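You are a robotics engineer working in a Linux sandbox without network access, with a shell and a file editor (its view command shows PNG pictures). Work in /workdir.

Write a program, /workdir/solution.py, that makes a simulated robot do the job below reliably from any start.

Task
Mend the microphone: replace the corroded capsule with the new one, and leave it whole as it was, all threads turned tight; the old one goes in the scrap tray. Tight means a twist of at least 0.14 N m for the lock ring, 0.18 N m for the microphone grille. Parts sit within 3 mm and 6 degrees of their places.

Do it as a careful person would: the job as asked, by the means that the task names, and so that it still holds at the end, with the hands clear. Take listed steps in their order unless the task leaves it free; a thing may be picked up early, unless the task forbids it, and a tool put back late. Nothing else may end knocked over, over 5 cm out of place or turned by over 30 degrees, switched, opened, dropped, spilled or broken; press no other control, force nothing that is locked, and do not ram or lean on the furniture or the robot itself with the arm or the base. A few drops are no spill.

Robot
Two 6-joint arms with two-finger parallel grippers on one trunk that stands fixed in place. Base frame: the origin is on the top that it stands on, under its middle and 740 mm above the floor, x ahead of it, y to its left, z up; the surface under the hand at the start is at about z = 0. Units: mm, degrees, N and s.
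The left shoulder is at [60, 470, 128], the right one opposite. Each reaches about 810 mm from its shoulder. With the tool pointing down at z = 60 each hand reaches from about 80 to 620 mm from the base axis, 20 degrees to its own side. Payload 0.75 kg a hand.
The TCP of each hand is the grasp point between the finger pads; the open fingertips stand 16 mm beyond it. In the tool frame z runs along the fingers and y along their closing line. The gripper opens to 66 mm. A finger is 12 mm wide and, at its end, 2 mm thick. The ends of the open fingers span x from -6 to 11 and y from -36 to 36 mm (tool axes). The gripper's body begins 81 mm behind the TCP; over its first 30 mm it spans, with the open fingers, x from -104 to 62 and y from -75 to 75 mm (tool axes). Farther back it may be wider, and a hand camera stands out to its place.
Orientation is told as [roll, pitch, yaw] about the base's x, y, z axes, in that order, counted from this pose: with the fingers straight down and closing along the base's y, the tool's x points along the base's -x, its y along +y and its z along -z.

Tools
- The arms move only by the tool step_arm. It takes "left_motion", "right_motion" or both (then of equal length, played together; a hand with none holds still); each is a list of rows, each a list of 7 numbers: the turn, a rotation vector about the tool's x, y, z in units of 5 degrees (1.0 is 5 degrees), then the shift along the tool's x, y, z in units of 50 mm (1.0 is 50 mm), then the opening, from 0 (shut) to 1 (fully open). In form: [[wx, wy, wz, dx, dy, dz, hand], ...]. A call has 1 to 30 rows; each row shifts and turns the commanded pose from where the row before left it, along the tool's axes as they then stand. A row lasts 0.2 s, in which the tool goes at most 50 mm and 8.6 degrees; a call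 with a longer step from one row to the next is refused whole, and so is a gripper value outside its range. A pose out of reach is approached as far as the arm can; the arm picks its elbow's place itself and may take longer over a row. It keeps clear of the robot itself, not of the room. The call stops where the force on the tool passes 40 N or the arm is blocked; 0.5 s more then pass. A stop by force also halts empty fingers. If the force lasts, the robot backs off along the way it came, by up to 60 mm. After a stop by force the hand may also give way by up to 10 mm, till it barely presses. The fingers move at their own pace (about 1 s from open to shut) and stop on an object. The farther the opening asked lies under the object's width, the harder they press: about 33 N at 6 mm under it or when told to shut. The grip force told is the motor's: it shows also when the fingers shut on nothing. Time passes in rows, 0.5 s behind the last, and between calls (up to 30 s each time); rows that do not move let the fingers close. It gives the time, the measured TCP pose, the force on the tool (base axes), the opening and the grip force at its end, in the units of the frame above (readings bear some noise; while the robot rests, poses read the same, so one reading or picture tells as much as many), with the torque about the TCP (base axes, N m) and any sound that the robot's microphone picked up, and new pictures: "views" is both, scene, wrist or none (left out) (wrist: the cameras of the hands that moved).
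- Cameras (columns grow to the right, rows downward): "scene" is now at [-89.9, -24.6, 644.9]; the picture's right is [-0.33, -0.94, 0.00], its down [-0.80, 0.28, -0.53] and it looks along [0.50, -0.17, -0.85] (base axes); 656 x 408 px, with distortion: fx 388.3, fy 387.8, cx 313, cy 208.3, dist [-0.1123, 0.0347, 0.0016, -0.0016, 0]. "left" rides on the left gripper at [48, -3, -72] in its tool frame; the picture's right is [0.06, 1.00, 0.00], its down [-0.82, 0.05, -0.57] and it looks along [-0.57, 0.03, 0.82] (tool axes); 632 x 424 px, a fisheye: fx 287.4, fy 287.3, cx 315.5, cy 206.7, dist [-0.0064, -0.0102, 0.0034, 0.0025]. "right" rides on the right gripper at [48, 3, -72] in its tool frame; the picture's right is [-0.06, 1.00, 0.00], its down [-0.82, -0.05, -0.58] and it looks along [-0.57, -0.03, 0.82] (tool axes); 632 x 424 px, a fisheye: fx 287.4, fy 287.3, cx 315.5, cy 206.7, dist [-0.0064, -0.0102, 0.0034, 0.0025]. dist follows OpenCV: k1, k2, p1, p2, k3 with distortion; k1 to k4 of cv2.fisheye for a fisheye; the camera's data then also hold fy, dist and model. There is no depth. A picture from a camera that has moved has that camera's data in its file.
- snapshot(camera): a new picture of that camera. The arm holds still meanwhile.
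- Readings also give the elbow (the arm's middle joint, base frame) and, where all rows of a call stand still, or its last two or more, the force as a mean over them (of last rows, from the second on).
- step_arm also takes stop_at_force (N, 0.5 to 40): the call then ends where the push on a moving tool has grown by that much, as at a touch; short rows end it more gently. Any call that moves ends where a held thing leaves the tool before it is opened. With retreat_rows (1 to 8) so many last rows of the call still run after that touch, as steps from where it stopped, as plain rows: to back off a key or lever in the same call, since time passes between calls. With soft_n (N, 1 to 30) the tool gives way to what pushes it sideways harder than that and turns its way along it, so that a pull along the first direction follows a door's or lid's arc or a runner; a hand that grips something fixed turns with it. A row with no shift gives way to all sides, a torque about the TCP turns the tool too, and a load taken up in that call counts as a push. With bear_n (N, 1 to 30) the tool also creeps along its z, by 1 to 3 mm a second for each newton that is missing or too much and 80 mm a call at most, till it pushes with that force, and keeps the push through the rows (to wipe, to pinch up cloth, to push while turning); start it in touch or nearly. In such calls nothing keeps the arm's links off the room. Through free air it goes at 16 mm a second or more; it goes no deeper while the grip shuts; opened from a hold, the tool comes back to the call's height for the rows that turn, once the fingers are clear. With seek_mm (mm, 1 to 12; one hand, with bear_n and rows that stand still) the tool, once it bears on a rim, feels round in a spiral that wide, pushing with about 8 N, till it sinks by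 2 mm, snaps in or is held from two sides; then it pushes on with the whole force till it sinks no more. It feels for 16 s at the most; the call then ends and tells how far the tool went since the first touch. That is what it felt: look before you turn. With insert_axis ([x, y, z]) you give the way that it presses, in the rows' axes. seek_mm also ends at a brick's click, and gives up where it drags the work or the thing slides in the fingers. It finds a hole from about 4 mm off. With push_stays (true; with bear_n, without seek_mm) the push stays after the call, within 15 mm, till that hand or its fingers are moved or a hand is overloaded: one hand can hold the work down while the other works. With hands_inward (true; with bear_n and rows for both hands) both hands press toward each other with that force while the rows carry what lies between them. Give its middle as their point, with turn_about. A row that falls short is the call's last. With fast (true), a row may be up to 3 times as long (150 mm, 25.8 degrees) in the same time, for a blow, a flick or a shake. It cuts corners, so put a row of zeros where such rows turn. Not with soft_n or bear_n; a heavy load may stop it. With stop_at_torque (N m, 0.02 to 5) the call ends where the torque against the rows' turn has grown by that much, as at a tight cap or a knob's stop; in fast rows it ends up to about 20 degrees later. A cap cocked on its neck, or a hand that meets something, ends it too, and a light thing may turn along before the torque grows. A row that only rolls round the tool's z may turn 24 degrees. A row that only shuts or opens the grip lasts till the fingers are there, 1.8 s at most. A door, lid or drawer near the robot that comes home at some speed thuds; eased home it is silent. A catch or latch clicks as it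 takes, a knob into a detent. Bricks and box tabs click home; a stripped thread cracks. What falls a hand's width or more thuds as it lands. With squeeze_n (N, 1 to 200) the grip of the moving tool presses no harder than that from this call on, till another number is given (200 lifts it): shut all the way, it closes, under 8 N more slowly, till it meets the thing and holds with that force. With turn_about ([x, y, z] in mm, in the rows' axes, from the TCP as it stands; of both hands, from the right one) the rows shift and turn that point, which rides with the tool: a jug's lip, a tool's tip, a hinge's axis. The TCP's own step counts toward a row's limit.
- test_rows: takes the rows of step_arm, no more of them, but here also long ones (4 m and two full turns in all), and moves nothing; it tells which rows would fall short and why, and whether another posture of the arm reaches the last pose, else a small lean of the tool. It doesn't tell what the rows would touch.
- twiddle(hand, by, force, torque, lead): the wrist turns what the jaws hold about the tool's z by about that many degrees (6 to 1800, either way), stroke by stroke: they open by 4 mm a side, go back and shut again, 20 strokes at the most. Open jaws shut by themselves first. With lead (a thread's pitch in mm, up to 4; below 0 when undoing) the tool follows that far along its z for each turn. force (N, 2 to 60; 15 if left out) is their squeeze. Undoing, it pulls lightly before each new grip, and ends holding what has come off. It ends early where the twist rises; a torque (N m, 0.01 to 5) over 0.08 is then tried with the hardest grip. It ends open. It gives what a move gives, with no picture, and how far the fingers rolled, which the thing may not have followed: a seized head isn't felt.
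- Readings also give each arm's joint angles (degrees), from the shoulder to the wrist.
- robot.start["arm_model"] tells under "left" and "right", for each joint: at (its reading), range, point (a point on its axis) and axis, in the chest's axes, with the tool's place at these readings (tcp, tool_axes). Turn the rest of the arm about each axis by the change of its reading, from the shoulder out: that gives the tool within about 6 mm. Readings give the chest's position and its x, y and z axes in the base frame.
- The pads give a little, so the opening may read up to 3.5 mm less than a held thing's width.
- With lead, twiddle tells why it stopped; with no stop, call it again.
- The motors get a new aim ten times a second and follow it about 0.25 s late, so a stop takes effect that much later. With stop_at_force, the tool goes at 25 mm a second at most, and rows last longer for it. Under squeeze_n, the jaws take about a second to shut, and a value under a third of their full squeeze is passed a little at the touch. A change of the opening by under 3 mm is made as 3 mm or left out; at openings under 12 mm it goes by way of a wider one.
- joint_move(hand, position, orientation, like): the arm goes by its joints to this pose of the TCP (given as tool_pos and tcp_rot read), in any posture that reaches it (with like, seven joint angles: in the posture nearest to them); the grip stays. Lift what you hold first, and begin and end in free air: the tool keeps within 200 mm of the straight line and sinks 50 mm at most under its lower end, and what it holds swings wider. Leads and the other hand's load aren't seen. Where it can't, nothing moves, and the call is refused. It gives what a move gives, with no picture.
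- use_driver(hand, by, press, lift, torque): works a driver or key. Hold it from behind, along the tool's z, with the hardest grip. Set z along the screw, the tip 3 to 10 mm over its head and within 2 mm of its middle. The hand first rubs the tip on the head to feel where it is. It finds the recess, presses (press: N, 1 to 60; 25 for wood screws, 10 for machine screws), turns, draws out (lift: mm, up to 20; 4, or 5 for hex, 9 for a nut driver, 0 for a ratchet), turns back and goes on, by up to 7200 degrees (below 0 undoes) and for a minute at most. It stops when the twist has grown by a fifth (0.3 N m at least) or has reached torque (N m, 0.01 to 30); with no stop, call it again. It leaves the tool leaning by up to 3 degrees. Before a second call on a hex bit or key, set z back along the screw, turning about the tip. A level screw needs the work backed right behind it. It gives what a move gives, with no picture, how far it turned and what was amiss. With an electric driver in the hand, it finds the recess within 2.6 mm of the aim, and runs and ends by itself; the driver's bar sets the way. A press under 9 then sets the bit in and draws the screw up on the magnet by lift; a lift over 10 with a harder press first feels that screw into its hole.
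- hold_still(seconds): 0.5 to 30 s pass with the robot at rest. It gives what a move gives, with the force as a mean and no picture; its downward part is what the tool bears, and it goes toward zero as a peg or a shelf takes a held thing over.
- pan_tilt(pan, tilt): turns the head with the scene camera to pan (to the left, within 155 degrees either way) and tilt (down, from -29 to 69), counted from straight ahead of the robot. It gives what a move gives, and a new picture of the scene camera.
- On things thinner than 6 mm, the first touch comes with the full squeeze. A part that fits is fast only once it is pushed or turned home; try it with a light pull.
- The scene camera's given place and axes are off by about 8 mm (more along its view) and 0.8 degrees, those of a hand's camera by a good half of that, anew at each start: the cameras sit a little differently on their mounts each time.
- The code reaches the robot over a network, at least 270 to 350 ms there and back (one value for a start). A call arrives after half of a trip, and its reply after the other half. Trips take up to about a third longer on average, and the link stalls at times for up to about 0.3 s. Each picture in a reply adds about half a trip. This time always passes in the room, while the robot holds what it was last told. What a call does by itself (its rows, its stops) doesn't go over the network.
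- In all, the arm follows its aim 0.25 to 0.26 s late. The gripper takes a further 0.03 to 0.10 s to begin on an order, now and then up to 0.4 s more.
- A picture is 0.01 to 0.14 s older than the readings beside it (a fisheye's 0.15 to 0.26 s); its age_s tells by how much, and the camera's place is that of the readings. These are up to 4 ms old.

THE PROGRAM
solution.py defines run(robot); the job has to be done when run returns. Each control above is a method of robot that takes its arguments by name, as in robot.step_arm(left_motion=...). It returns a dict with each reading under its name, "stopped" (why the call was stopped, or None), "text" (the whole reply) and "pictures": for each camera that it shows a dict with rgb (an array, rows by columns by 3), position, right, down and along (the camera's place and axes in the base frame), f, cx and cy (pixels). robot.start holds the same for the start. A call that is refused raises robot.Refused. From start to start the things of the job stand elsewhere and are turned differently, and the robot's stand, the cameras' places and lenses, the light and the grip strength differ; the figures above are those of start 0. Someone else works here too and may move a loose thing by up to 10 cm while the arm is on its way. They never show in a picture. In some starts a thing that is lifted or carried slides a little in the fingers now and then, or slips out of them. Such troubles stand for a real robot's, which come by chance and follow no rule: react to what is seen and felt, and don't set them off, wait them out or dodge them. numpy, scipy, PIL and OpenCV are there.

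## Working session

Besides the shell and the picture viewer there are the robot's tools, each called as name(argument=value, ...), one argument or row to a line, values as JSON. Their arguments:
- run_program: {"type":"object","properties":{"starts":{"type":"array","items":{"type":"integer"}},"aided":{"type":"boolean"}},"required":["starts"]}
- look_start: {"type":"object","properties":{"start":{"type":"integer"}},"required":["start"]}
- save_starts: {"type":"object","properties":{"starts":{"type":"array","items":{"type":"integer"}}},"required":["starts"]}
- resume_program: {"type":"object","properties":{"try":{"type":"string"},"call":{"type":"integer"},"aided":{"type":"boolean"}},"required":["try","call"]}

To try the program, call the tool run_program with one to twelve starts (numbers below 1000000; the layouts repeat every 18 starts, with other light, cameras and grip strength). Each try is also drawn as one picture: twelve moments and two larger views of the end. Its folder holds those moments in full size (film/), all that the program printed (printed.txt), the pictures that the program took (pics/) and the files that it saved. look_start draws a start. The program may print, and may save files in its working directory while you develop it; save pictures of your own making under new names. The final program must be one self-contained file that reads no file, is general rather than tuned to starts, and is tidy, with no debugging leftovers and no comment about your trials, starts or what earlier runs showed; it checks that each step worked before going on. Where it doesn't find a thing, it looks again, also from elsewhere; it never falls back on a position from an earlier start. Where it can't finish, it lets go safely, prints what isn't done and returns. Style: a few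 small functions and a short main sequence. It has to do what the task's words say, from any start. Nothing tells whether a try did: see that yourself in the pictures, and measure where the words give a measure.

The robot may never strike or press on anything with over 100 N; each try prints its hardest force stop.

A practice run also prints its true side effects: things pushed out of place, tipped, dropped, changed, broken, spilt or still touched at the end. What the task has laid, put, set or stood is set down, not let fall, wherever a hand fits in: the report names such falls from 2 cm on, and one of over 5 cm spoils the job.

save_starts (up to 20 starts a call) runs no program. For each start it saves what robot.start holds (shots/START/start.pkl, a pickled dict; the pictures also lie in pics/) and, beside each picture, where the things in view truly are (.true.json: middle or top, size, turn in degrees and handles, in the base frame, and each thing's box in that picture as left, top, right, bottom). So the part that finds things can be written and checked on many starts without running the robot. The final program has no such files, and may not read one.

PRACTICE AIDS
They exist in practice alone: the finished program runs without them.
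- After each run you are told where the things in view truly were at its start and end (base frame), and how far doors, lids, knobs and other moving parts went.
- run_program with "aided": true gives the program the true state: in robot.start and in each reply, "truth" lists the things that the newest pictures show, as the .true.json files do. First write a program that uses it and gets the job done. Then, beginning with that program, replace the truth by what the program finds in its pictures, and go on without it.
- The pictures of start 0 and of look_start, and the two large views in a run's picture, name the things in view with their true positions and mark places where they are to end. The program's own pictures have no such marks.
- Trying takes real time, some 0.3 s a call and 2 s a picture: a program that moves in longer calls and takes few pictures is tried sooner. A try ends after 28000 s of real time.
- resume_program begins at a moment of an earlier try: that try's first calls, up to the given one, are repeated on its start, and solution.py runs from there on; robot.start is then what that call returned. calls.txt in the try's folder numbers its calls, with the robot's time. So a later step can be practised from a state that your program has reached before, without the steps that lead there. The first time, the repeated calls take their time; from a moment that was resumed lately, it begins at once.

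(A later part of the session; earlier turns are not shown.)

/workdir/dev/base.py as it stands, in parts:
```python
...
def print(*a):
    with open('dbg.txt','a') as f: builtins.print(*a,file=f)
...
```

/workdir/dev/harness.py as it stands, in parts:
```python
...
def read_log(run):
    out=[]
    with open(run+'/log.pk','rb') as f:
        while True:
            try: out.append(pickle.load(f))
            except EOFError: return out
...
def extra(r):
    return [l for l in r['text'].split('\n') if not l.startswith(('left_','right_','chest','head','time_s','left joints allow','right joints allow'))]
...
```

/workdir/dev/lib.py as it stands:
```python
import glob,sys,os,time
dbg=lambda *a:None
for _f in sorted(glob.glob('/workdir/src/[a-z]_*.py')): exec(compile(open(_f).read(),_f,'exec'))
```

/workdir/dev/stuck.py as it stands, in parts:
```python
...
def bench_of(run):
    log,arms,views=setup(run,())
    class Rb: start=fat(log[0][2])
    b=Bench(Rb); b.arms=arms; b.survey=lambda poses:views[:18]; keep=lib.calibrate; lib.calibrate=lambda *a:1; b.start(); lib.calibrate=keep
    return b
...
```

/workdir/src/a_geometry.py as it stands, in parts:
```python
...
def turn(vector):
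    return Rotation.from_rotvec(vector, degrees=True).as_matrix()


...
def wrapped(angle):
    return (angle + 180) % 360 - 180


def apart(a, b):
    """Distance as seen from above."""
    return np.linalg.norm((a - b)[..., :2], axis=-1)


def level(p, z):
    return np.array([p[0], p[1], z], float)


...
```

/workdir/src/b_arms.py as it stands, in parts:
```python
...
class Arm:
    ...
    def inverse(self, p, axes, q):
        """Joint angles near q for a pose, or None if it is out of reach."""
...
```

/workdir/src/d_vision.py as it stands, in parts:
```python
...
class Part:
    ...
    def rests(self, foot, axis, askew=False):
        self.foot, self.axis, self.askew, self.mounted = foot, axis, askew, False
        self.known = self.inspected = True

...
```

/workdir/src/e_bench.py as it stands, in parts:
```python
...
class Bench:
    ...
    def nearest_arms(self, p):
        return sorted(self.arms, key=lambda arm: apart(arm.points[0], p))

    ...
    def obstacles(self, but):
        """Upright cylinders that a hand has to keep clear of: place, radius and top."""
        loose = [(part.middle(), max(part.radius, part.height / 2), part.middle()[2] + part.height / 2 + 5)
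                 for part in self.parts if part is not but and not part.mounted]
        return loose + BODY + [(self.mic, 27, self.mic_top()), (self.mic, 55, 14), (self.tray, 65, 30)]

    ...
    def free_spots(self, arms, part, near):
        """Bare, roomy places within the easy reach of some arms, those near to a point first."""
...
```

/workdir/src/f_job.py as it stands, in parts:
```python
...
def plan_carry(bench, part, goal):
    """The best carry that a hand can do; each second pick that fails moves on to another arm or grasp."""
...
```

```bash
cd /workdir; cat src/d_vision.py; cat dev/live.py; cat dev/dropx.py; cat dev/stub.sh; cat solution.py
```

```text
# ---------------------------------------------------------------- finding things

WOOD, MAT, GREY, BRASS, ORANGE, RED, DARK, UNSEEN = range(8)
TINTS = np.array([(0, 0), (-0.41, -0.17), (-0.19, -0.33), (0.02, 0.7), (0.37, 0.26), (0.62, -0.27)], np.float32)
BENCH = level_grid(-80, 460, -460, 460, 0, 4.0)
BODY = [(np.array([x, y * side, 0.0]), radius, top) for side in (-1, 1) for x, y, radius, top in
        ((0, 0, 46, 110), (0, 0, 28, 900), (60, 470, 107, 18), (60, 470, 66, 230), (-80, 470, 70, 80))]
MAST = [(48, 0), (48, 40)]
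FOOT = [([(62, 2), (62, 10)], GREY)]
THREAD = 1080


def colours(view):
    """Each pixel's colour class, judged against the bench's wood."""
    if not hasattr(view, "classes"):
        gaps = tint_gaps(view, TINTS)
        view.classes, light = (gaps[..., 0] ** 2 + gaps[..., 1] ** 2).argmin(0).astype(np.uint8), gaps[0, ..., 2]
        view.classes[(view.classes == GREY) & (light < -0.9) | (view.classes < GREY) & (light < -1.45)] = DARK
    return view.classes


def colours_at(view, points):
    uv = view.pixels(points).astype(np.float32)
    return cv2.remap(colours(view), uv[..., 0], uv[..., 1], cv2.INTER_NEAREST, borderValue=UNSEEN)


def share(views, colour, z):
    """For each cell of the bench at a height, the share of the views that show a colour there."""
    seen = np.array([colours_at(view, BENCH + UP * z) for view in views])
    return ((seen == colour).sum(0) / ((seen < DARK).sum(0) + 0.1 * len(views))).astype(np.float32)


def disc_mean(image, radius):
    size = 2 * round(radius / 4) + 1
    disc = cv2.getStructuringElement(cv2.MORPH_ELLIPSE, (size, size)).astype(np.float32)
    return cv2.filter2D(image, -1, disc / disc.sum())


def blobs(views, colour, radius, z, count=1, earlier=None):
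    """The places where a patch of a colour and size stands out most, and didn't in earlier views, with how well it does."""
    image = share(views, colour, z)
    if earlier:
        image = np.maximum(image - 0.8 * share(earlier, colour, z), 0)
    score = 2 * disc_mean(image, radius) - disc_mean(image, 1.4 * radius + 4) - disc_mean(image, 2 * radius + 4)
    score[np.min([apart(BENCH, at) - size for at, size, _ in BODY], axis=0) < 0] = -9
    score[BENCH[..., 0] > BENCH[-1, 0, 0] - radius] = -9
    found = []
    for _ in range(count):
        cell = np.unravel_index(score.argmax(), score.shape)
        found.append((BENCH[cell].copy(), score[cell]))
        score[apart(BENCH, BENCH[cell]) < 2 * radius] = -9
    return found


def frame_of(axis):
    side = unit(np.cross(axis, UP if abs(axis[2]) < 0.7 else [1.0, 0, 0]))
    return np.c_[side, np.cross(axis, side), axis]


def circle(radius, z, count):
    angles = np.linspace(0, 2 * np.pi, count, endpoint=False)
    return np.c_[radius * np.cos(angles), radius * np.sin(angles), np.full(count, z)]


def skin_of(profile):
    """Patches of a round thing's surface: their places, normals as long as their areas, and colours."""
    places, normals, paints = [], [], []
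    for (r0, z0, _), (r1, z1, colour) in zip([(0, 0, None)] + profile, profile):
        count = int(np.hypot(r1 - r0, z1 - z0) / 4) + 1 if colour is not None else 0
        for t in (np.arange(count) + 0.5) / count:
            radius = r0 + t * (r1 - r0)
            places.append(circle(radius, z0 + t * (z1 - z0), 20))
            normals.append(circle(z1 - z0, r0 - r1, 20) * radius / count)
            paints += [colour] * 20
    return np.vstack(places), np.vstack(normals), np.array(paints)


def likeness(views, skin, feet, axis):
    """How well the colours in the views agree with a thing at each of some places, 1 at best."""
    places, normals, paints = skin
    axes, total, area = frame_of(axis), 0.0, 0.0
    for view in views:
        weight = normals @ axes.T @ unit(view.place - feet[0])
        front = weight > 0
        seen = colours_at(view, feet[:, None] + places[front] @ axes.T)
        agree = np.where(seen == paints[front], 1.0, np.where(seen < DARK, -0.3, 0.0))
        total, area = total + agree @ weight[front], area + np.linalg.norm(normals, axis=1).sum() / 4
    return total / area


def best(entries):
    return max(entries, key=lambda entry: entry[0])


def best_pose(views, part, poses, reach, step):
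    """Of some (middle, axis) poses, each shifted about on a grid, the one where a part stands out most."""
    shifts, tried = level_grid(-reach, reach + 0.1, -reach, reach + 0.1, 0, step).reshape(-1, 3), []
    aura = [(r + 3, z + 3 * np.sign(z - part.height / 2)) for r, z, _ in part.profile]
    for middle, axis in poses:
        feet, axes = middle + shifts - axis * part.height / 2, frame_of(axis)
        around = [colours_at(view, feet[:, None] + outline(view, aura, middle - axis * part.height / 2, axes)[0][::3] @ axes.T) for view in views]
        score = likeness(views, part.skin, feet, axis) - (np.hstack(around) == part.colour).mean(1)
        tried.append((score.max(), middle + shifts[score.argmax()], axis))
    return best(tried)


def measure(views, part, middle, axis, reach):
    """Place a part in a known attitude by its colours, then by its edges: how well both agree, foot and axis."""
    headings = (0,) if round(axis[2]) else (0, -10, 10)
    score, middle, axis = best_pose(views, part, [(middle, turn(UP * angle) @ axis) for angle in headings], reach, reach / 9)
    ways = np.eye(6)[[0, 1] + [2] * (len(views) > 1) + [5] * (len(headings) > 1)]
    rough = middle - axis * part.height / 2
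    quality, foot, fine = fit_round(views, part.marks(axis), rough, axis, ways, (6, 5, 3, 2))
    return (score + quality, foot, fine) if np.linalg.norm(foot - rough) < 15 else (score, rough, axis)


def rest_pose(views, part, near, floors):
    """How a part rests near a place, on one of some floors: standing, on its head, or lying either way round."""
    found = []
    for axes, rise in (([UP], part.height / 2), ([-UP], part.height / 2), (circle(1, 0, 12), part.radius - 1)):
        _, middle, axis = best_pose(views, part, [(level(near, floor + rise), axis) for axis in axes for floor in floors], 24, 3)
        found += [measure(views, part, middle, turn(UP * angle) @ axis, 6) for angle in ((0,) if axis[2] else (0, 90, 180, 270))]
    dbg('   rest', part.name, ' '.join(f'{s:.2f}' for s, *_ in found))  # dbg
    return best(found)


def outline(view, shape, foot, axes):
    """A round thing's outline: points in the thing's own axes, their pixels and outward normals."""
    skin = np.vstack([circle(r, z, 90) for r, z, *_ in shape])
    pixels = view.pixels(foot + skin @ axes.T)
    ring = cv2.convexHull(pixels.astype(np.float32), returnPoints=False).ravel()
    ring = np.r_[ring, ring[0]]
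    way = np.r_[0, np.cumsum(np.linalg.norm(np.diff(pixels[ring], axis=0), axis=1))]
    stations = np.linspace(0, way[-1], 120, endpoint=False)
    points = np.array([np.interp(stations, way, skin[ring, k]) for k in range(3)]).T
    pixels = view.pixels(foot + points @ axes.T)
    ahead = np.roll(pixels, -1, 0) - np.roll(pixels, 1, 0) + 1e-9
    return points, pixels, unit(ahead[:, ::-1] * [1, -1])


def hide(view, colour, shape, foot, axis=UP):
    """Rule out a colour where it belongs to a known thing."""
    pixels = view.pixels(foot + np.vstack([circle(r + 3, z, 40) for r, z, *_ in shape]) @ frame_of(axis).T)
    pixels, mask = pixels[pixels[:, 0] > -999].astype(np.int32), np.zeros_like(colours(view))
    if len(pixels):
        view.classes[(cv2.fillConvexPoly(mask, cv2.convexHull(pixels), 1) > 0) & (view.classes == colour)] = UNSEEN


def edge_offsets(view, colour, pixels, normals, reach):
    """How far along each normal the edge of a colour (or any edge) lies, and whether one shows there."""
    steps = np.arange(-reach - 3, reach + 3.1, 0.5)
    uv = (pixels[:, None] + steps[:, None] * normals[:, None]).astype(np.float32)
    rgb, inside = (cv2.remap(x.astype(np.float32), uv[..., 0], uv[..., 1], cv2.INTER_LINEAR)
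                   for x in (view.rgb, np.isin(colours(view), [GREY, DARK] if colour == GREY else colour)))
    slope = np.linalg.norm(rgb[:, 8:-4] - rgb[:, 4:-8], axis=2)
    change = 1 if colour is None else np.clip(inside[:, :-12] - inside[:, 12:], 0, 1)
    score = slope * change * ((uv > 0) & (uv < view.rgb.shape[1::-1])).all((1, 2))[:, None]
    best = score.argmax(1)
    weight = np.clip(slope - 0.6 * slope[np.arange(len(best)), best][:, None], 0, None)
    weight = weight * (abs(np.arange(slope.shape[1]) - best[:, None]) <= 3)
    return weight @ steps[6:-6] / (weight.sum(1) + 1e-9), score.max(1) > 12


def fit_round(views, marks, foot, axis=UP, ways=np.eye(6)[:2], reaches=(10, 5, 3, 2)):
    """Shift and tip a round thing in some ways till its marks, each a shape and a colour, meet the edges seen."""
    axes = frame_of(axis)

    def moved(x):
        step = x @ ways
        return foot + step[:3], turn(step[3:]) @ axes

    for reach in reaches:
        edges = []
        for view, (shape, colour) in product(views, marks):
            points, pixels, normals = outline(view, shape, foot, axes)
            offsets, found = edge_offsets(view, colour, pixels, normals, reach)
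            edges.append((view, points[found], (pixels + normals * offsets[:, None])[found], normals[found]))

        def misses(x):
            at, facing = moved(x)
            gaps = [((view.pixels(at + points @ facing.T) - seen) * normals).sum(1) for view, points, seen, normals in edges]
            return np.concatenate(gaps + [0.05 * x])

        fit = least_squares(misses, np.zeros(len(ways)), loss="cauchy", f_scale=reach / 4)
        foot, axes = moved(fit.x)
    return (abs(fit.fun[:-len(ways)]) < 1).sum() / (120 * len(edges)), foot, axes[:, 2]


@dataclass(eq=False)
class Part:
    """A round part: how it looks, how it is held, where it belongs and where it is."""
    name: str
    colour: int
    profile: list           # radius, height and colour, from its foot to its top
    edges: dict             # shapes and colours to measure it by: standing (1), lying (0), on its head (-1); else its outline
    alike: float            # least likeness and least share of edges at which it counts as seen on the microphone
    crisp: float
    plain: float            # least sum of the two at which it counts as seen elsewhere
    hold: float             # height of the TCP over its foot
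    width: float            # what the jaws read on it
    squeeze: float
    seat: float             # height of its foot in the microphone
    leeway: float           # from this far above its seat it slides home by itself
    soft: bool = False
    pitch: float = 0.0
    twist: float = 0.0
    flat: int = 0           # angle between the flats round its side

    def __post_init__(self):
        self.skin = skin_of(self.profile)
        self.radius, self.height = max(r for r, *_ in self.profile), self.profile[-1][1]
        self.foot, self.axis, self.mounted, self.known = None, UP, True, False
        self.holder, self.grasp, self.misses, self.margin, self.wound = None, None, 0, MARGIN, THREAD
        self.askew = self.laid = self.inspected = False

    def rests(self, foot, axis, askew=False):
        self.foot, self.axis, self.askew, self.mounted = foot, axis, askew, False
        self.known = self.inspected = True

    def lost(self):
        return not (self.mounted or self.known or self.holder)

    def marks(self, axis=UP):
        return self.edges.get(round(axis[2]), [(self.profile, self.colour)])

    def give(self):
        """How much less than its width the jaws may read on it."""
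        return 9 if self.soft else 4.5

    def middle(self):
        return self.foot + self.axis * self.height / 2


def rims(*circles):
    return [([rim], None) for rim in circles]


def capsule(name, colour):
    profile = [(7, 0, DARK), (7, 11, DARK), (13, 11, colour), (13, 14, colour), (11, 36, colour), (9, 36.5, colour), (0, 36.5, GREY)]
    edges = {1: [([(9, 36.5)], GREY)], 0: [([(11, 11), (11, 36)], colour)], -1: rims((7, 0), (13, 11))}
    return Part(name, colour, profile, edges, alike=0.1, crisp=0.4, plain=0.54, hold=37, width=20.8, squeeze=20, seat=109, leeway=6)


def make_parts():
    dome = [(22, 0, DARK)] + [(r, z, GREY) for r, z in [(25.5, 0), (26.3, 12), (26.3, 45), (24.4, 58), (20, 64), (9, 67), (0, 68)]]
    sock = [(r, z, ORANGE) for r, z in [(18.1, 0), (18.1, 21.5), (14.1, 29.5), (0, 29.5)]]
    band = [(14, 0, None), (19, 0, GREY), (19, 15, GREY), (11.8, 15, GREY)]
    return (Part("grille", GREY, dome, {-1: rims((25.5, 0), (22, 0))},
                 alike=0.35, crisp=0.2, plain=0.75, hold=34, width=49.7, squeeze=20, seat=100, leeway=15, pitch=1.5, twist=0.18, flat=30),
            Part("foam sock", ORANGE, sock, {-1: rims((11.5, 0))},
                 alike=0.5, crisp=0.4, plain=0.9, hold=25, width=33, squeeze=1, seat=126, leeway=10, soft=True),
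            Part("lock ring", GREY, band, {1: rims((18.7, 15), (11.8, 15)), -1: rims((18.7, 0), (13.8, 0))},
                 alike=0.75, crisp=0.48, plain=0.88, hold=19, width=35.2, squeeze=25, seat=111.5, leeway=19, pitch=1.0, twist=0.14, flat=45),
            capsule("old capsule", ORANGE), capsule("new capsule", BRASS))


import glob,sys,os,time,traceback
sys.path.insert(0,'/workdir/dev')
from hooks import *
for _f in sorted(glob.glob('/workdir/src/[a-z]_*.py')): exec(compile(open(_f).read(),_f,'exec'))
_look=Arm.look
def _look2(self):
    v=_look(self); d=self.link.robot; v.truth=d.truth
    if d.truth: dbg(f'      [{d.n}] {os.path.basename(read_last(d))[:-4]}',brief(d))
    return v
def read_last(d): return d.files({'pictures':{c:0 for c in d.last['pictures']}}).popitem()[1] or ''
Arm.look=_look2
def truth_in_hand(view,part):
    t=[t for t in view.truth or [] if TRUE[part.name] in t['name'] and 'centre' in t]
    return ('true-tcp',np.array(t[0]['centre'])-view.tool[0],t[0].get('tilt')) if t else ''
def probe(bench,view,part):
    foot=level(bench.mic,part.seat); feet=foot+UP*np.arange(-6,25,1.0)[:,None]; s=likeness([view],part.skin,feet,UP)
    q,f,_=fit_round(view,part.marks,foot,ways=np.eye(6)[2:3],reaches=(6,3,2)); q3,f3,_=fit_round(view,part.marks,foot,ways=np.eye(6)[:3],reaches=(6,3,2))
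    dbg('   probe',part.name,'likeness',s[6].round(2),'best',s.max().round(2),'at',s.argmax()-6,'| z fit',round(q,2),(f-foot)[2].round(1),'| xyz',round(q3,2),f3-foot)
_run=run
def run(robot,replay=None,upto=0):
    t=time.time(); dev=Dev(robot,replay,upto)
    try: _run(dev)
    except Exception: dbg(traceback.format_exc()); print(traceback.format_exc()[-600:])
    dbg('END calls',dev.n,'sim',dev.last['time_s'],'cpu',round(time.process_time()))
import sys; sys.path.insert(0,'/workdir/dev')
import live
from live import *
_put=live.put; _rest=live.rest_pose
state={'left':0,'rng':None}
def drop(bench,part,foot,axis):
    arm,rng=part.holder,state['rng']; p,axes=hand_for(bench,arm,part,part.grasp,foot,axis)
    wide=min(1,(part.grasp.width+12)/66); z=arm.pose()[0][2]
    if z<120 and rng.random()<0.3: arm.rise(rng.uniform(z+30,SAFE)); rows=[[0.]*6+[wide]]
    else:
        arm.rise(SAFE); over=level(p,max(p[2],SAFE)); rows=arm.rows_to(arm.solve(over,axes)+arm.sag); k=rng.integers(len(rows))
        rows=rows[:k+3]
        for r in rows[k:]: r[6]=wide
    arm.play(rows); arm.grip(wide*66); arm.aim=arm.read_pose(); arm.grip(0); dbg('DROP',part.name,arm.pose()[0])
    raise Setback('injected')
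def put(bench,part,foot,axis):
    if state['left']>0 and axis[2]>0.9 and not state.get('just'):
        state['left']-=1; return drop(bench,part,foot,axis)
    return _put(bench,part,foot,axis)
def rest_pose(views,part,near,floors):
    out=_rest(views,part,near,floors); t=[t for t in views[-1].truth or [] if TRUE[part.name] in t['name'] and 'centre' in t]
    d=views[-1].arm.link.robot
    dbg('REST',part.name,d.n,len(views),'near',near[:2],'est',round(out[0],2),out[1]+out[2]*part.height/2,out[2],'true',(t[0]['centre'],t[0]['tilt']) if t else None)
    return out
live.put=put; live.rest_pose=rest_pose
def experiment(robot,count):
    bench=Bench(robot); grille,foam,ring,old,new=bench.parts
    state['rng']=np.random.default_rng(int(robot.start['pictures']['left']['rgb'].sum())+SEED)
    bench.start(); res=[]
    for part in (grille,foam,ring,new):
        for k in range(count):
            state['left']=1; goal=[None]
            def where():
                if goal[0] is None: goal[0]=next(bench.free_spots(bench.nearest_arms(bench.mic)[:1],part,bench.mic))
                return goal[0]
            try:
                bring(bench,part,where,lambda:state['left']==0 and not part.mounted and part.axis[2]>0.9 and goal[0] is not None and apart(part.foot,goal[0])<15); res.append(part.name[0]+'+')
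            except (Unfinished,robot.Refused) as e:
                dbg('FAILED',part.name,e); res.append(part.name[0]+'-')
                for arm in bench.arms:
                    with suppress(Setback): arm.grip(66); arm.rise(SAFE)
                part.holder=None; break
    print(' '.join(res)); dbg('RESULT',' '.join(res)); withdraw(bench)
SEED=0
def install(count,seed=0):
    global SEED; SEED=seed
    live._run=lambda robot:experiment(robot,count)
    return live.run
def install_job(prob,seed=0):
    seen=set()
    def put2(bench,part,foot,axis):
        if state['rng'] is None: state['rng']=np.random.default_rng(int(bench.link.robot.start['pictures']['left']['rgb'].sum())+seed)
        key=part.name,bool(apart(foot,bench.mic)<20)
        if key not in seen:
            seen.add(key)
            if state['rng'].random()<prob: return drop(bench,part,foot,axis)
        return _put(bench,part,foot,axis)
    live.put=put2
    return live.run
def drop_mic(bench,part,foot,axis):
    arm,rng=part.holder,state['rng']; wide=min(1,(part.grasp.width+12)/66)
    if apart(foot,bench.mic)<20:
        p,axes=hand_for(bench,arm,part,part.grasp,foot,axis); arm.travel(hover(p,axes,True),axes); p=p+UP*(bench.mic_top()+7-foot[2])
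    else: p,axes=arm.pose()
    a=rng.uniform(0,6.28); r=rng.uniform(*state.get('range',(0,14)))
    arm.move(level(p,rng.uniform(p[2],max(SAFE,p[2]+10)))+r*np.array([np.cos(a),np.sin(a),0]),axes,25.0)
    arm.grip(wide*66); arm.aim=arm.read_pose(); arm.grip(0); dbg('DROP',part.name,arm.pose()[0],'aside',round(r,1))
    raise Setback('injected')
def install_mic(prob,seed=0,bias=0.0):
    seen=set(); _lower=live.lower
    def put2(bench,part,foot,axis):
        if state['rng'] is None: state['rng']=np.random.default_rng(int(bench.link.robot.start['pictures']['left']['rgb'].sum())+seed)
        key=part.name,bool(apart(foot,bench.mic)<20)
        if key not in seen and (key[1] or apart(part.holder.pose()[0],bench.mic)<40):
            seen.add(key)
            if state['rng'].random()<prob: return drop_mic(bench,part,foot,axis)
        return _put(bench,part,foot,axis)
    def lower(arm,p,axes,rise,within):
        a=state['rng'].uniform(0,6.28)
        if within<1 and bias: dbg('BIAS',round(np.degrees(a))); p=p+bias*np.array([np.cos(a),np.sin(a),0])
        return _lower(arm,p,axes,rise,within)
    live.put=put2; live.lower=lower
    return live.run
def install_part(names,count,seed=0,lo=3,hi=8):
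    seen={}
    def put2(bench,part,foot,axis):
        if state['rng'] is None: state['rng']=np.random.default_rng(int(bench.link.robot.start['pictures']['left']['rgb'].sum())+seed)
        key=part.name,bool(apart(foot,bench.mic)<20)
        if part.name in names and seen.get(key,0)<count and (key[1] or apart(part.holder.pose()[0],bench.mic)<40):
            seen[key]=seen.get(key,0)+1; state['range']=lo,hi
            return drop_mic(bench,part,foot,axis)
        return _put(bench,part,foot,axis)
    live.put=put2
    return live.run
printf "import sys; sys.path.insert(0,'/workdir/dev')\nfrom live import run\n" > /workdir/solution.py
import sys; sys.path.insert(0,'/workdir/dev')
import hookx
run=hookx.install([('A',0,0),('A',-4,0),('B',-4,0),('A',4,0),('B',4,0),('A',0,2),('B',0,2),('B',0,0)])
```

```bash
cd /workdir; ls runs | tail -12; grep -n "CARRY\|SETBACK\|END" runs/053_start2010/dbg.txt | cut -c1-200 | tail -40; cat dev/hooks.py; cat dev/harness.py | head -80
```

```text
050_start2012
050_start2013
050_start2014
050_start2015
050_start2016
050_start2017
051_start2012
051_start2016
052_start2010
052_start2016
053_start2010
053_start2016
3:CARRY grille left 0 [180.   4. 100.] [0. 0. 1.] -> [284.  164.    8.5] [0. 0. 1.]
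33:CARRY foam sock left 0 [179.17   3.67 126.  ] [0. 0. 1.] -> [240.  252.    8.5] [0. 0. 1.]
56:CARRY foam sock left 0 [180.37   3.79 126.  ] [0. 0. 1.] -> [240.  252.    8.5] [0. 0. 1.]
80:CARRY foam sock left 0 [180.34   3.82 126.  ] [0. 0. 1.] -> [240.  252.    8.5] [0. 0. 1.]
104:SETBACK the foam sock isn't on the microphone
113:CARRY foam sock right 120 [194.95 -98.65  15.64] [-0.03  1.    0.  ] -> [ 150.1  -135.68   18.1 ] [-0.96 -0.29  0.  ]
123:CARRY foam sock right 45 [ 149.86 -135.03   18.1 ] [-0.95 -0.31  0.  ] -> [ 136. -140.    0.] [0. 0. 1.]
138:CARRY foam sock right 0 [ 137.64 -140.03   -1.34] [0. 0. 1.] -> [180.   4. 126.] [0. 0. 1.]
150:CARRY foam sock left 0 [180.     5.45 126.  ] [0. 0. 1.] -> [240.  252.    8.5] [0. 0. 1.]
174:SETBACK the foam sock isn't on the microphone
183:SETBACK no hand can get at the foam sock
191:CARRY foam sock left -45 [167.38 119.82  23.52] [-0.26  0.96  0.  ] -> [228.  244.    8.5] [0. 0. 1.]
195:SETBACK a move was stopped: out of reach
200:CARRY foam sock left -45 [164.75 124.03  23.52] [-0.24  0.97  0.  ] -> [228.  244.    8.5] [0. 0. 1.]
201:SETBACK a move was stopped: out of reach
206:CARRY foam sock left -45 [164.75 124.03  23.52] [-0.24  0.97  0.  ] -> [228.  244.    8.5] [0. 0. 1.]
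227:SETBACK something lies under the foam sock
232:SETBACK a move was stopped: out of reach
237:SETBACK a move was stopped: out of reach
242:SETBACK a move was stopped: out of reach
247:SETBACK a move was stopped: out of reach
252:SETBACK a move was stopped: out of reach
257:SETBACK a move was stopped: out of reach
262:SETBACK a move was stopped: out of reach
267:SETBACK a move was stopped: out of reach
272:SETBACK a move was stopped: out of reach
277:SETBACK a move was stopped: out of reach
282:SETBACK a move was stopped: out of reach
287:SETBACK a move was stopped: out of reach
292:SETBACK a move was stopped: out of reach
297:SETBACK a move was stopped: out of reach
302:SETBACK a move was stopped: out of reach
308:CARRY foam sock left -45 [164.75 124.03  23.52] [-0.24  0.97  0.  ] -> [256.  260.    8.5] [0. 0. 1.]
320:END calls 616 sim 1123.4 cpu 42
from harness import *
import harness
TRUE={'grille':'grille','foam sock':'foam','lock ring':'ring','old capsule':'corroded','new capsule':'new caps'}
def brief(dev):
    out=[]
    for t in dev.truth or []:
        for k,n in (('desk','M'),('grille','G'),('foam','F'),('ring','R'),('corr','O'),('new cap','N')):
            if k in t['name'] and 'centre' in t: out.append(f"{n}{[round(x) for x in t['centre']]}{t.get('yaw'):.0f}"+(f"/{t['tilt']}" if t.get('tilt') else ''))
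    return ' '.join(out).replace(', ',',')
def show(arm,tag=''):
    r=arm.link.reading; p,R=arm.pose(); e=extra(r)
    dbg(f"[{arm.link.robot.n}] {tag} t={r['time_s']:.0f} {arm.side[0]} p={p.round(1)} tw={arm.twist():.0f} F={arm.read('wrist_force')} Tz={arm.read('ft_torque')[2]} w={arm.read('width')} g={arm.read('grip_force')}",(r['stopped'] or '')[:60],[x[:70] for x in e if 'commanded pose is now' not in x] or '')
def truth_in_hand(view,part):
    return ''
def probe(bench,view,part):
    pass
import os,glob,pickle,builtins,time
import numpy as np
from PIL import Image
np.set_printoptions(precision=2,suppress=True,linewidth=250)
def dbg(*a):
    with open('dbg.txt','a') as f: builtins.print(*a,file=f)
def slim(r,files):
    d={k:v for k,v in r.items() if k!='pictures'}
    d['pictures']={c:{**{a:b for a,b in p.items() if a!='rgb'},'file':files.get(c)} for c,p in (r.get('pictures') or {}).items()}
    return d
def fat(r):
    d=dict(r); d['pictures']={c:{**p,'rgb':np.array(Image.open(p['file']).convert('RGB'))} for c,p in r['pictures'].items()}
    return d
def read_log(run):
    out=[]
    with open(run+'/log.pk','rb') as f:
        while True:
            try: out.append(pickle.load(f))
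            except EOFError: return out
class Dev:
    """Logs every call; replays the first calls of an earlier try."""
    def __init__(s,robot,replay=None,upto=0):
        s.r=robot; s.Refused=robot.Refused if robot else Exception; s.n=0; s.old=read_log('/workdir/runs/'+replay)[:upto+1] if replay else []
        s.f=open('log.pk','wb')
        if s.old: s.start=fat(s.old[0][2]); s.put(s.old[0])
        else: s.start=robot.start; s.put(('start',{},slim(s.start,s.files(s.start))))
        s.last=s.start; s.truth=s.start.get('truth')
    def files(s,r):
        out={}
        for c,p in (r.get('pictures') or {}).items():
            fs=sorted(glob.glob(os.getcwd()+f'/pics/*_{c}.png'),key=lambda f:int(f.split('/')[-1].split('_')[0]))
            out[c]=fs[-1] if fs else None
        return out
    def put(s,e): pickle.dump(e,s.f); s.f.flush()
    def __getattr__(s,n):
        def f(**k):
            if s.n+1<len(s.old):
                s.n+=1; e=s.old[s.n]
                if e[0]!=n: raise RuntimeError(f'replay mismatch at {s.n}: {e[0]} vs {n}')
                s.put(e)
                if 'refused' in e[2]: raise s.Refused(e[2]['refused'])
                r=fat(e[2])
            else:
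                try: r=getattr(s.r,n)(**k)
                except s.Refused as x:
                    s.n+=1; s.put((n,k,{'refused':str(x),'pictures':{}})); dbg('REFUSED',s.n,n,x); raise
                s.n+=1; s.put((n,k,slim(r,s.files(r))))
            if 'left_tool_pos' in r: s.last=r
            if r.get('truth'): s.truth=r['truth']
            return r
        return f
def extra(r):
    return [l for l in r['text'].split('\n') if not l.startswith(('left_','right_','chest','head','time_s','left joints allow','right joints allow'))]
def show(arm,tag=''):
    r=arm.link.reading; p,R=arm.pose()
    dbg(f"[{arm.link.robot.n}] {tag} t={r['time_s']} p={p.round(1)} z={np.degrees(R[:2,2]).round(1)} yaw={np.degrees(np.arctan2(-R[1,0],-R[0,0])):.0f} F={arm.read('wrist_force')} T={arm.read('ft_torque')} w={arm.read('width')} g={arm.read('grip_force')}",r['stopped'] or '',extra(r) or '')
def things(dev,*names):
    for t in dev.truth or []:
        if 'centre' in t and any(n in t['name'] for n in names or ('desk','grille','caps','ring','foam','wind')): dbg('    T',t['name'],t['centre'],t.get('size'),'yaw',t.get('yaw'),'tilt',t.get('tilt'))
def true_of(truth,name):
    return [t for t in truth if name in t['name'] and 'centre' in t][0]
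```

```bash
cd /workdir; sed -n 183,232p runs/053_start2010/dbg.txt | cut -c1-230; cat > /tmp/j.py <<'E'
import sys; sys.path.insert(0,'/workdir/dev')
from harness import *
L=read_log('/workdir/runs/053_start2010')
a,b=int(sys.argv[1]),int(sys.argv[2])
for n in range(a,b):
    e=L[n]; r=e[2]
    if 'left_motion' in e[1]: print(n,len(e[1]['left_motion']),r['left_tool_pos'],r['left_tcp_rot'],r['left_joint angles'],r['stopped'],[x[:150] for x in extra(r)])
E
```

```text
SETBACK no hand can get at the foam sock
[416] setback t=775 l p=[161.5 132.6 123.8] tw=120 F=[-0.6 -0.6  1.6] Tz=0.0 w=65.9 g=0.0  
[416] setback t=775 r p=[ 228.3 -330.5  261.5] tw=32 F=[ 0.   0.8 -0.6] Tz=0.03 w=65.9 g=0.2  
      [421] 471_left M[180,2,60]-73 N[141,154,12]63/96 F[164,134,23]-158/101 R[180,2,119]-73 G[285,161,43]-7 O[180,2,127]-72
      [425] 476_left M[180,2,60]-73 N[141,154,12]63/96 F[164,134,23]-158/101 R[180,2,119]-73 G[285,161,43]-7 O[180,2,127]-72
      [429] 480_left M[180,2,60]-73 N[141,154,12]63/96 F[164,134,23]-158/101 R[180,2,119]-73 G[285,161,43]-7
   rest foam sock 1.16 1.09 1.19 1.25 1.15 1.19
   inspect foam sock [148.92 133.26  20.1 ] -> 1.25 [167.38 119.82  23.52] [-0.26  0.96  0.  ]
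CARRY foam sock left -45 [167.38 119.82  23.52] [-0.26  0.96  0.  ] -> [228.  244.    8.5] [0. 0. 1.]
      [434] 485_left M[180,2,60]-73 N[141,154,12]63/96 F[164,134,23]-158/101 R[180,2,119]-73 G[285,161,43]-7 O[180,2,127]-72
   part foam sock score 1.46 flipped 0 [164.75 124.03  23.52] [-0.24  0.97  0.  ] moved [-2.63  4.21]
[439] closed on foam sock t=832 l p=[158.7 146.4  28.4] tw=-136 F=[-1.4 -1.3  2.1] Tz=0.11 w=34.3 g=0.6  
SETBACK a move was stopped: out of reach
[441] setback t=840 l p=[218.1 237.5 204.5] tw=-175 F=[ 0.5 -0.4 -3.4] Tz=-0.02 w=33.5 g=0.3 out of reach ['left hand out of reach, approached as far as the arm can: row 24 (row ']
[441] setback t=840 r p=[ 228.  -330.8  261.8] tw=32 F=[ 0.2  0.3 -0.4] Tz=-0.04 w=65.9 g=0.0 out of reach ['left hand out of reach, approached as far as the arm can: row 24 (row ']
      [442] 494_left M[180,2,60]-73 N[139,154,12]59/96 F[226,229,194]-26/14 R[180,2,119]-73 G[285,161,43]-7 O[180,2,127]-72
   in hand foam sock 0.69 shift [-1.48  1.4   9.14] pitch -0.5 ('true-tcp', array([  7.99,  -8.29, -10.86]), 14)
CARRY foam sock left -45 [164.75 124.03  23.52] [-0.24  0.97  0.  ] -> [228.  244.    8.5] [0. 0. 1.]
SETBACK a move was stopped: out of reach
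[443] setback t=846 l p=[230.8 244.4 213.8] tw=170 F=[-0.6  1.9 -3.9] Tz=0.02 w=33.5 g=0.4 out of reach ['left hand out of reach, approached as far as the arm can: row 16 (row ']
[443] setback t=846 r p=[ 228.  -330.8  261.9] tw=32 F=[-0.2 -0.1  0.1] Tz=0.04 w=65.9 g=0.1 out of reach ['left hand out of reach, approached as far as the arm can: row 16 (row ']
      [444] 496_left M[180,2,60]-73 N[139,154,12]59/96 F[239,235,204]-20/5 R[180,2,119]-73 G[285,161,43]-7 O[180,2,127]-72
   in hand foam sock 0.73 shift [-1.49  1.39  9.46] pitch -0.3 ('true-tcp', array([ 8.08, -9.36, -9.99]), 5)
CARRY foam sock left -45 [164.75 124.03  23.52] [-0.24  0.97  0.  ] -> [228.  244.    8.5] [0. 0. 1.]
      [447] 499_left M[180,2,60]-73 N[139,154,12]59/96 F[345,191,189]-111/84 G[285,161,43]-7
   in hand foam sock 0.69 shift [-1.51  1.48  9.44] pitch -0.7 ('true-tcp', array([ 11.42, -10.61,  -7.28]), 84)
[457] entry t=868 l p=[351.  229.1 140. ] tw=32 F=[ 2.9 -2.1 -1.6] Tz=0.06 w=33.5 g=1.3  
[458] lowered 154.0 t=871 l p=[271.6 224.5 185.6] tw=59 F=[ 1.2 -2.1 -2.9] Tz=0.09 w=33.5 g=1.3  
[468] entry t=883 l p=[351.6 230.4 142.4] tw=35 F=[ 1.3 -0.5 -2.2] Tz=-0.01 w=33.5 g=0.7  
[469] lowered 156.5 t=886 l p=[269.9 225.5 188.2] tw=60 F=[ 1.4 -0.6 -2.8] Tz=0.07 w=33.5 g=0.5  
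[479] entry t=899 l p=[349.7 228.8 138.4] tw=31 F=[ 1.7 -1.3 -0.8] Tz=-0.04 w=33.5 g=0.6  
[480] lowered 150.2 t=902 l p=[269.8 226.3 181.8] tw=58 F=[ 2.3 -0.5 -2.3] Tz=0.09 w=33.5 g=0.9  
[490] entry t=914 l p=[351.2 226.5 143.3] tw=32 F=[-0.6 -0.2  1.6] Tz=0.06 w=33.5 g=0.6  
[491] lowered 156.8 t=918 l p=[268.8 223.  188.5] tw=62 F=[ 1.4 -1.5 -2.1] Tz=0.07 w=33.5 g=1.2  
[501] entry t=930 l p=[352.1 226.7 144.4] tw=33 F=[ 0.3 -1.4  0.1] Tz=0.15 w=33.5 g=1.5  
[502] lowered 158.4 t=933 l p=[268.8 222.3 190.1] tw=63 F=[ 1.6 -1.3 -2.8] Tz=0.09 w=33.5 g=0.8  
[512] entry t=945 l p=[349.3 226.4 139.5] tw=32 F=[ 0.  -0.3 -0.8] Tz=0.03 w=33.5 g=1.2  
[513] lowered 151.7 t=949 l p=[270.5 222.9 183.4] tw=59 F=[ 1.2 -1.7 -2.8] Tz=0.09 w=33.5 g=1.0  
[523] entry t=961 l p=[351.2 231.1 139.8] tw=31 F=[ 2.8 -1.6  0.9] Tz=-0.15 w=33.5 g=0.4  
[524] lowered 153.5 t=964 l p=[270.5 226.9 185.2] tw=58 F=[ 2.1 -1.6 -1.5] Tz=0.1 w=33.5 g=0.8  
[534] entry t=976 l p=[352.  231.9 142. ] tw=32 F=[ 1.  -1.4 -0.3] Tz=0.07 w=33.5 g=0.6  
[535] lowered 155.7 t=979 l p=[268.4 226.1 187.4] tw=61 F=[ 1.1 -0.6 -2.6] Tz=0.09 w=33.5 g=1.0  
[545] entry t=992 l p=[349.4 229.2 138.2] tw=29 F=[ 0.8 -1.8 -0.6] Tz=0.1 w=33.5 g=1.0  
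[546] lowered 148.3 t=995 l p=[269.4 228.5 179.9] tw=56 F=[ 1.4 -0.9 -3.6] Tz=0.11 w=33.5 g=0.2  
SETBACK something lies under the foam sock
[546] setback t=995 l p=[269.4 228.5 179.9] tw=56 F=[ 1.4 -0.9 -3.6] Tz=0.11 w=33.5 g=0.2  
[546] setback t=995 r p=[ 228.  -330.8  261.9] tw=32 F=[0.2 0.9 0.3] Tz=0.02 w=65.9 g=0.0  
      [547] 602_left M[180,2,60]-73 N[139,154,12]59/96 F[278,219,170]-87/56 R[180,2,119]-73 G[285,161,43]-7 O[180,2,127]-72
   in hand foam sock 0.73 shift [-1.88  1.42  9.34] pitch -0.6 ('true-tcp', array([  9.15,  -9.09, -10.14]), 56)
SETBACK a move was stopped: out of reach
```

```bash
cd /workdir; python /tmp/j.py 428 452 | cut -c1-420
```

```text
428 4 [147.8, 130.3, 122.6] [-0.7, 1.2, 45.2] [75.1, 1.1, 0.0, 109.3, 0.8, 68.4, 120.0] None []
429 1 [147.6, 130.3, 121.7] [-0.7, 1.2, 45.2] [75.1, 1.2, 0.0, 109.4, 0.8, 68.2, 120.0] None []
430 4 [147.4, 129.8, 203.6] [-0.6, 1.2, 45.0] [75.2, -2.1, 0.0, 97.2, 0.8, 83.7, 120.0] None []
431 30 [155.4, 137.3, 205.8] [32.2, 17.2, -176.7] [80.3, -22.7, 0.0, 124.3, -15.6, 44.9, -93.7] None []
432 10 [156.5, 139.3, 206.4] [-14.6, 45.2, 93.5] [79.1, -28.2, 0.0, 133.3, -18.7, 29.9, -169.0] None []
433 5 [159.7, 141.2, 95.8] [-13.7, 44.1, 94.6] [78.2, -15.6, 0.0, 146.8, -67.8, 9.4, -117.8] None []
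434 1 [159.5, 141.2, 95.4] [-13.8, 44.0, 94.4] [78.1, -15.5, 0.0, 146.9, -68.1, 9.3, -117.7] None []
435 3 [154.3, 145.7, 63.1] [14.4, 44.6, 112.3] [63.7, -9.1, 0.0, 150.0, -74.9, -17.9, -108.9] None []
436 2 [155.9, 145.1, 52.8] [14.9, 44.8, 113.0] [63.4, -6.5, 0.0, 150.7, -65.3, -19.2, -118.7] None []
437 2 [156.7, 144.4, 42.9] [14.7, 45.0, 112.9] [63.4, -4.0, 0.0, 151.1, -57.5, -20.6, -127.0] None []
438 2 [158.2, 144.1, 32.4] [14.5, 45.2, 113.3] [63.5, -1.3, 0.0, 151.7, -49.3, -22.4, -135.4] None []
439 1 [156.2, 145.1, 30.9] [14.6, 45.1, 113.0] [63.6, -1.1, 0.0, 151.9, -49.2, -22.7, -135.6] None []
440 8 [154.0, 152.7, 200.1] [14.9, 43.2, 112.9] [62.8, -28.8, 0.0, 134.0, -149.0, -36.6, -29.0] None []
441 25 [215.9, 241.4, 198.9] [19.8, -45.4, -76.6] [62.7, -44.2, 0.0, 144.5, 162.1, -33.2, -174.7] None ['left hand out of reach, approached as far as the arm can: row 24 (row 24: joint 6 at its end (1 is at the shoulder); short by 5.0 mm and 6.0 degrees)']
442 1 [215.8, 241.2, 199.3] [19.7, -45.4, -76.5] [62.7, -44.2, 0.0, 144.4, 162.1, -33.2, -174.7] None []
443 16 [227.0, 246.6, 208.2] [5.6, -51.7, -61.5] [51.8, -46.0, 0.0, 145.2, -175.8, -29.1, 170.3] None ['left hand out of reach, approached as far as the arm can: row 16 (row 16: joint 4 at its end (1 is at the shoulder); short by 1.0 mm and 6.0 degrees)']
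444 1 [227.2, 246.6, 208.4] [5.8, -51.7, -61.6] [51.8, -46.0, 0.0, 145.1, -175.9, -29.1, 170.3] None []
445 1 [227.5, 245.5, 207.4] [3.3, -46.0, -63.8] [47.2, -42.6, 0.0, 140.8, -165.7, -37.2, 156.8] None []
446 16 [327.2, 202.2, 192.3] [40.9, 23.4, -175.2] [36.0, -18.7, 0.0, 128.3, -145.4, -31.8, 8.5] None []
447 1 [327.7, 201.6, 193.2] [41.0, 23.4, -175.1] [36.0, -18.7, 0.0, 128.2, -145.3, -31.8, 8.5] None []
448 12 [349.2, 228.9, 135.3] [33.6, -29.1, -113.3] [29.3, -12.3, 0.0, 133.0, -133.1, -28.2, 68.9] None []
449 6 [345.4, 227.3, 137.4] [41.8, -14.0, -135.7] [29.3, -12.9, 0.0, 133.2, -132.2, -29.1, 42.6] None []
450 1 [345.8, 227.8, 138.6] [43.1, -8.7, -141.1] [29.4, -13.1, 0.0, 133.3, -132.4, -28.7, 35.4] None []
451 1 [345.5, 228.3, 137.8] [43.1, -7.2, -142.5] [29.4, -13.1, 0.0, 133.4, -132.9, -28.8, 33.8] None []
```

```bash
cd /workdir; cat dev/stuck.py; cat dev/off.py | head -50; cat dev/sumup.py; cat dev/build.py; ls dev
```

```text
from off import *
import lib
lib.dbg=lambda *a:None
def bench_of(run):
    log,arms,views=setup(run,())
    class Rb: start=fat(log[0][2])
    b=Bench(Rb); b.arms=arms; b.survey=lambda poses:views[:18]; keep=lib.calibrate; lib.calibrate=lambda *a:1; b.start(); lib.calibrate=keep
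    return b
def options(b,part):
    for arm in b.arms:
        tilt=90-90*round(part.axis[2]); row=[]
        for g in grasps(part,tilt,tilt):
            bestgap=-99
            for spin in range(0,360,10):
                axes=frame_of(part.axis)@turn(UP*spin)@frame_of(g.axis).T
                if axes[2,2]<-0.4 and abs(axes[2,1])<(part.radius-8)/35:
                    p=part.foot-axes@g.foot; pts=p+hand_points(g.width+18)@axes.T
                    if arm.solve(p,axes,22) is not None: bestgap=max(bestgap,b.clearance(part,part.middle(),pts))
            row.append(round(bestgap))
        print(arm.side,row)
if __name__=='__main__':
    b=bench_of('045_start2005'); g,f,r,o,n=b.parts
    g.rests(np.array([92,184,0.]),UP); o.rests(level(b.tray,4),UP); n.foot=level(b.mic,109); n.mounted=True; f.rests(np.array([113,99,3.8]),UP); options(b,f)
    b=bench_of('038_start44'); g,f,r,o,n=b.parts
    g.rests(np.array([84,-100,0.]),UP); f.rests(np.array([138,-183,0.]),UP); r.rests(np.array([175,-100,0.]),UP); n.rests(np.array([134,38,0.]),UP)
    for a in (72,162): ax=turn(UP*a)@[1.,0,0]; o.rests(np.array([246,-90,12.])-ax*18,ax); options(b,o)
import sys,os; sys.path.insert(0,'/workdir/dev')
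from lib import *; from harness import *
def setup(run,pics=True):
    log=read_log('/workdir/runs/'+run)
    class Rb: start=fat(log[0][2])
    link=Link(Rb); arms=[Arm(link,s) for s in ('left','right')]; views=[]
    for i,(name,k,r) in enumerate(log[1:],1):
        if 'left_tool_pos' in r: link.reading=r
        for a in arms:
            if a.side in r['pictures'] and (pics is True or len(views)<18 or i in pics):
                v=a.view(fat(r)); v.n=i; v.truth=r.get('truth'); v.file=r['pictures'][a.side]['file']; views.append(v)
    for a in arms: a.wood=wood_tint([v for v in views[:18] if v.arm is a])
    key='/workdir/dev/cache_%s.pk'%abs(int(Rb.start['pictures']['left']['rgb'].sum()))
    if not os.path.exists(key):
        calibrate(arms,views[:18]); pickle.dump([(a.offsets,a.mount) for a in arms],open(key,'wb'))
    for a,(o,m) in zip(arms,pickle.load(open(key,'rb'))):
        a.offsets,a.mount=o,m
    for v in views: v.arm.place_camera(v)
    return log,arms,views
PAL=np.array([(200,170,110),(60,140,70),(150,150,170),(255,230,0),(255,110,0),(220,0,0),(0,0,0),(0,0,255)],np.uint8)
def paint(v,items,scale=2,col=(0,255,0)):
    im=cv2.resize(v.rgb,None,fx=scale,fy=scale,interpolation=cv2.INTER_CUBIC)
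    for shape,foot,axis in items:
        for u in outline(v,shape,foot,frame_of(axis))[1][::2]: cv2.circle(im,tuple(np.round(((u+.5)*scale-.5)*16).astype(int)),12,col,-1,cv2.LINE_AA,4)
    return im
def save(ims,cols,name='s'):
    ims=list(ims)+[np.zeros_like(ims[0])]*(-len(ims)%cols)
    Image.fromarray(np.vstack([np.hstack(ims[k:k+cols]) for k in range(0,len(ims),cols)])).save(f'/workdir/pics/{name}.png')
import sys,glob,re,ast,numpy as np
sys.path.insert(0,'/workdir/dev'); from harness import read_log
for run in sorted(glob.glob(f'/workdir/runs/{sys.argv[1]}_*'),key=lambda r:int(r.split('start')[1])):
    L=open(run+'/dbg.txt').read().split('\n'); ev=[]
    for i,l in enumerate(L):
        if l.startswith('DROP'): ev.append('\n    DROP '+l.split()[1])
        elif l.startswith('SETBACK') and 'injected' not in l: ev.append('!'+('SLIP' if 'left the tool' in l else re.sub('the |grille|foam sock|lock ring|new capsule|old capsule','',l[8:60]).strip()[:26]))
        elif l.startswith('CARRY') and ev: m=re.match(r'CARRY (\w)\w+ (?:\w+ )?(l|r)\w+ (\S+)',l); ev.append(f'{m[1]}:{m[2]}{m[3]}')
    M=[[int(x) for x in m.groups()] for l in L for m in [re.search(r' M\[(-?\d+),(-?\d+),\d+\](-?\d+)',l)] if m]
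    print(run.split('/')[-1],open(run+'/printed.txt').read().strip()[:70].replace('\n',' ').split(': the new capsule is in')[0],L[-2][4:],'drift',np.subtract(M[-1],M[0]) if M else '',' '.join(ev))
import glob,re,sys
head=open('/workdir/src/head.txt').read()
parts=[''.join(l for l in open(f) if not l.rstrip().endswith('# dbg')).strip('\n') for f in sorted(glob.glob('/workdir/src/[a-z]_*.py'))]
s=head+'\n\n\n'.join(parts)+'\n'
assert 'dbg' not in s and 'show(' not in s and 'truth' not in s
out=sys.argv[1] if len(sys.argv)>1 else '/workdir/solution.py'
compile(s,out,'exec'); open(out,'w').write(s); print(out,len(s.split('\n')),'lines')
__pycache__
ba.py
ba2.py
base.py
build.py
cache_101664859.pk
cache_117511296.pk
cache_117511467.pk
cache_49501060.pk
cache_58929627.pk
cache_67174688.pk
cache_67904399.pk
cache_68121910.pk
cache_70187081.pk
cache_71439047.pk
cache_72481058.pk
cache_72963211.pk
cache_72980737.pk
cache_72980843.pk
cache_73309017.pk
cache_73346611.pk
cache_73427084.pk
cache_74537642.pk
cache_74678044.pk
cache_74975116.pk
cache_75103644.pk
cache_76239794.pk
cache_76486689.pk
cache_77010920.pk
cache_77344456.pk
cache_77406535.pk
cache_77683179.pk
cache_77792528.pk
cache_78366825.pk
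cache_78373513.pk
cache_78425126.pk
cache_78803740.pk
cache_79275313.pk
cache_81234641.pk
cache_82843041.pk
cache_83093518.pk
cache_83093743.pk
cache_83141237.pk
cache_83206213.pk
cache_84038898.pk
cache_84201626.pk
cache_84424592.pk
cache_84738816.pk
cache_85632576.pk
cache_86476238.pk
cache_87289371.pk
cache_87317444.pk
cache_87512855.pk
cache_90419366.pk
cache_90941331.pk
cache_90995433.pk
cache_92393825.pk
cache_93687839.pk
cache_95116191.pk
cache_96104074.pk
cache_96291198.pk
cache_96670553.pk
cache_97361787.pk
calls.py
cmd.py
core.py
d34.pk
dataset.py
drift.py
dropx.py
ds.py
ev1.py
ev2.py
ev3.py
ex.py
fake.py
foamx.py
fx.py
geo.py
harness.py
hooks.py
hookx.py
joints.py
kin.py
lib.py
live.py
m1.py
m2.py
margins.py
off.py
rad.py
rad2.py
sb.py
sheet.py
sheet2.py
stub.sh
stuck.py
sumup.py
t1.py
t10.py
t11.py
t12.py
t13.py
t2.py
t3.py
t4.py
t5.py
t6.py
t7.py
t8.py
t9.py
u1.py
u2.py
u3.py
u4.py
x15.py
```

```bash
cd /workdir; cat > dev/cover.py <<'E'
from stuck import *
import time
def solver(low):
    def solve(self,p,axes,bend=22):
        bearing=self.bearing(p); twist=wrapped(np.degrees(np.arctan2(-axes[0,1],axes[1,1]))-bearing)
        q=self.inverse(p,axes,np.array([-self.sign*bearing,10,65,0,105,self.sign*twist]))
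        if q is not None:
            q=wrapped(q-self.offsets)
            if (q>self.limits[:,0]+[6,6,bend,6,105+low,3]).all() and (q<self.limits[:,1]-3).all(): return q
    return solve
def chain(b,part,goal):
    for k in range(5):
        for t in range(4):
            try: arm,grasp,foot,axis=plan_carry(b,part,goal); break
            except Setback: part.misses=0
        else: return -1
        part.margin=MARGIN
        if apart(foot,goal)<1 and axis[2]>0.9: return k+1
        part.rests(foot,axis)
    return -2
if __name__=='__main__':
    for run in sys.argv[1:]:
        b=bench_of(run); g,f,r,o,n=b.parts; rng=np.random.default_rng(0)
        for q in (g,f,r): q.rests(next(b.free_spots(b.nearest_arms(b.mic)[:1],q,b.mic)),UP)
        for i in range(14):
            part=[g,f,r,n][i%4]; keep=part.foot,part.axis
            while True:
                p=np.r_[rng.uniform(80,340),rng.uniform(-300,300),0]
                if all(apart(p,at)>rad+part.radius for at,rad,top in b.obstacles(part)): break
            ax=turn(UP*rng.uniform(0,360))@[1.,0,0] if i<11 else -UP
            out=[]
            for low in (15,30):
                Arm.solve=solver(low); part.rests(p+UP*(part.radius if i<11 else part.height/2)-ax*part.height/2,ax); part.margin=MARGIN; part.misses=0
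                out.append(chain(b,part,level(b.mic,part.seat)))
            part.rests(*keep); part.margin=MARGIN
            print(run[-4:],part.name[:4],p[:2].round(),ax.round(1),out,flush=True)
E
cd dev; (timeout 550 python cover.py 053_start2010 > /tmp/c1.txt 2>&1 &) ; timeout 550 python cover.py 045_start2005 > /tmp/c2.txt 2>&1; sleep 20; cat /tmp/c1.txt /tmp/c2.txt
```

```text
2010 gril [  91. -290.] [ 0.4 -0.9  0. ] [3, 3]
2010 foam [270.  26.] [ 0.9 -0.4  0. ] [2, 2]
2010 lock [ 292. -298.] [ 0.6 -0.8  0. ] [2, 2]
2010 new  [ 89. 138.] [0.5 0.9 0. ] [2, 2]
2010 gril [  87. -225.] [-0.5 -0.9  0. ] [2, 2]
2010 foam [248.  69.] [-0.7  0.7  0. ] [3, 3]
2010 lock [339. 289.] [-0.4 -0.9  0. ] [3, 3]
2010 new  [249. 113.] [-0.8  0.6  0. ] [3, 3]
2010 gril [323. -85.] [-0.9 -0.4  0. ] [3, 3]
2010 foam [ 242. -250.] [ 0.5 -0.9  0. ] [3, 3]
2010 lock [ 308. -265.] [-0.5  0.9  0. ] [3, 3]
2010 new  [119. -30.] [-0. -0. -1.] [3, -1]
2010 gril [ 94. -57.] [-0. -0. -1.] [3, 3]
2010 foam [ 132. -246.] [-0. -0. -1.] [3, 3]
2005 gril [  91. -290.] [ 0.4 -0.9  0. ] [4, 4]
2005 foam [317.  64.] [-0.1 -1.   0. ] [2, 2]
2005 lock [221. 261.] [ 0.4 -0.9  0. ] [2, 2]
2005 new  [126. 218.] [-1.  -0.3  0. ] [-1, -1]
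2005 gril [158. -46.] [1.  0.2 0. ] [3, 3]
2005 foam [112. 102.] [-0.6 -0.8  0. ] [3, 4]
2005 lock [339. 289.] [-0.4 -0.9  0. ] [3, 3]
2005 new  [249. 113.] [-0.8  0.6  0. ] [3, 3]
2005 gril [115. 133.] [-1.  -0.2  0. ] [2, 2]
2005 foam [161.  -8.] [ 0.8 -0.6  0. ] [3, 2]
2005 lock [323. -85.] [-0.9 -0.4  0. ] [4, 4]
2005 new  [ 311. -164.] [-0. -0. -1.] [3, 3]
2005 gril [ 242. -250.] [-0. -0. -1.] [5, 5]
2005 foam [296. 172.] [-0. -0. -1.] [3, 3]
```

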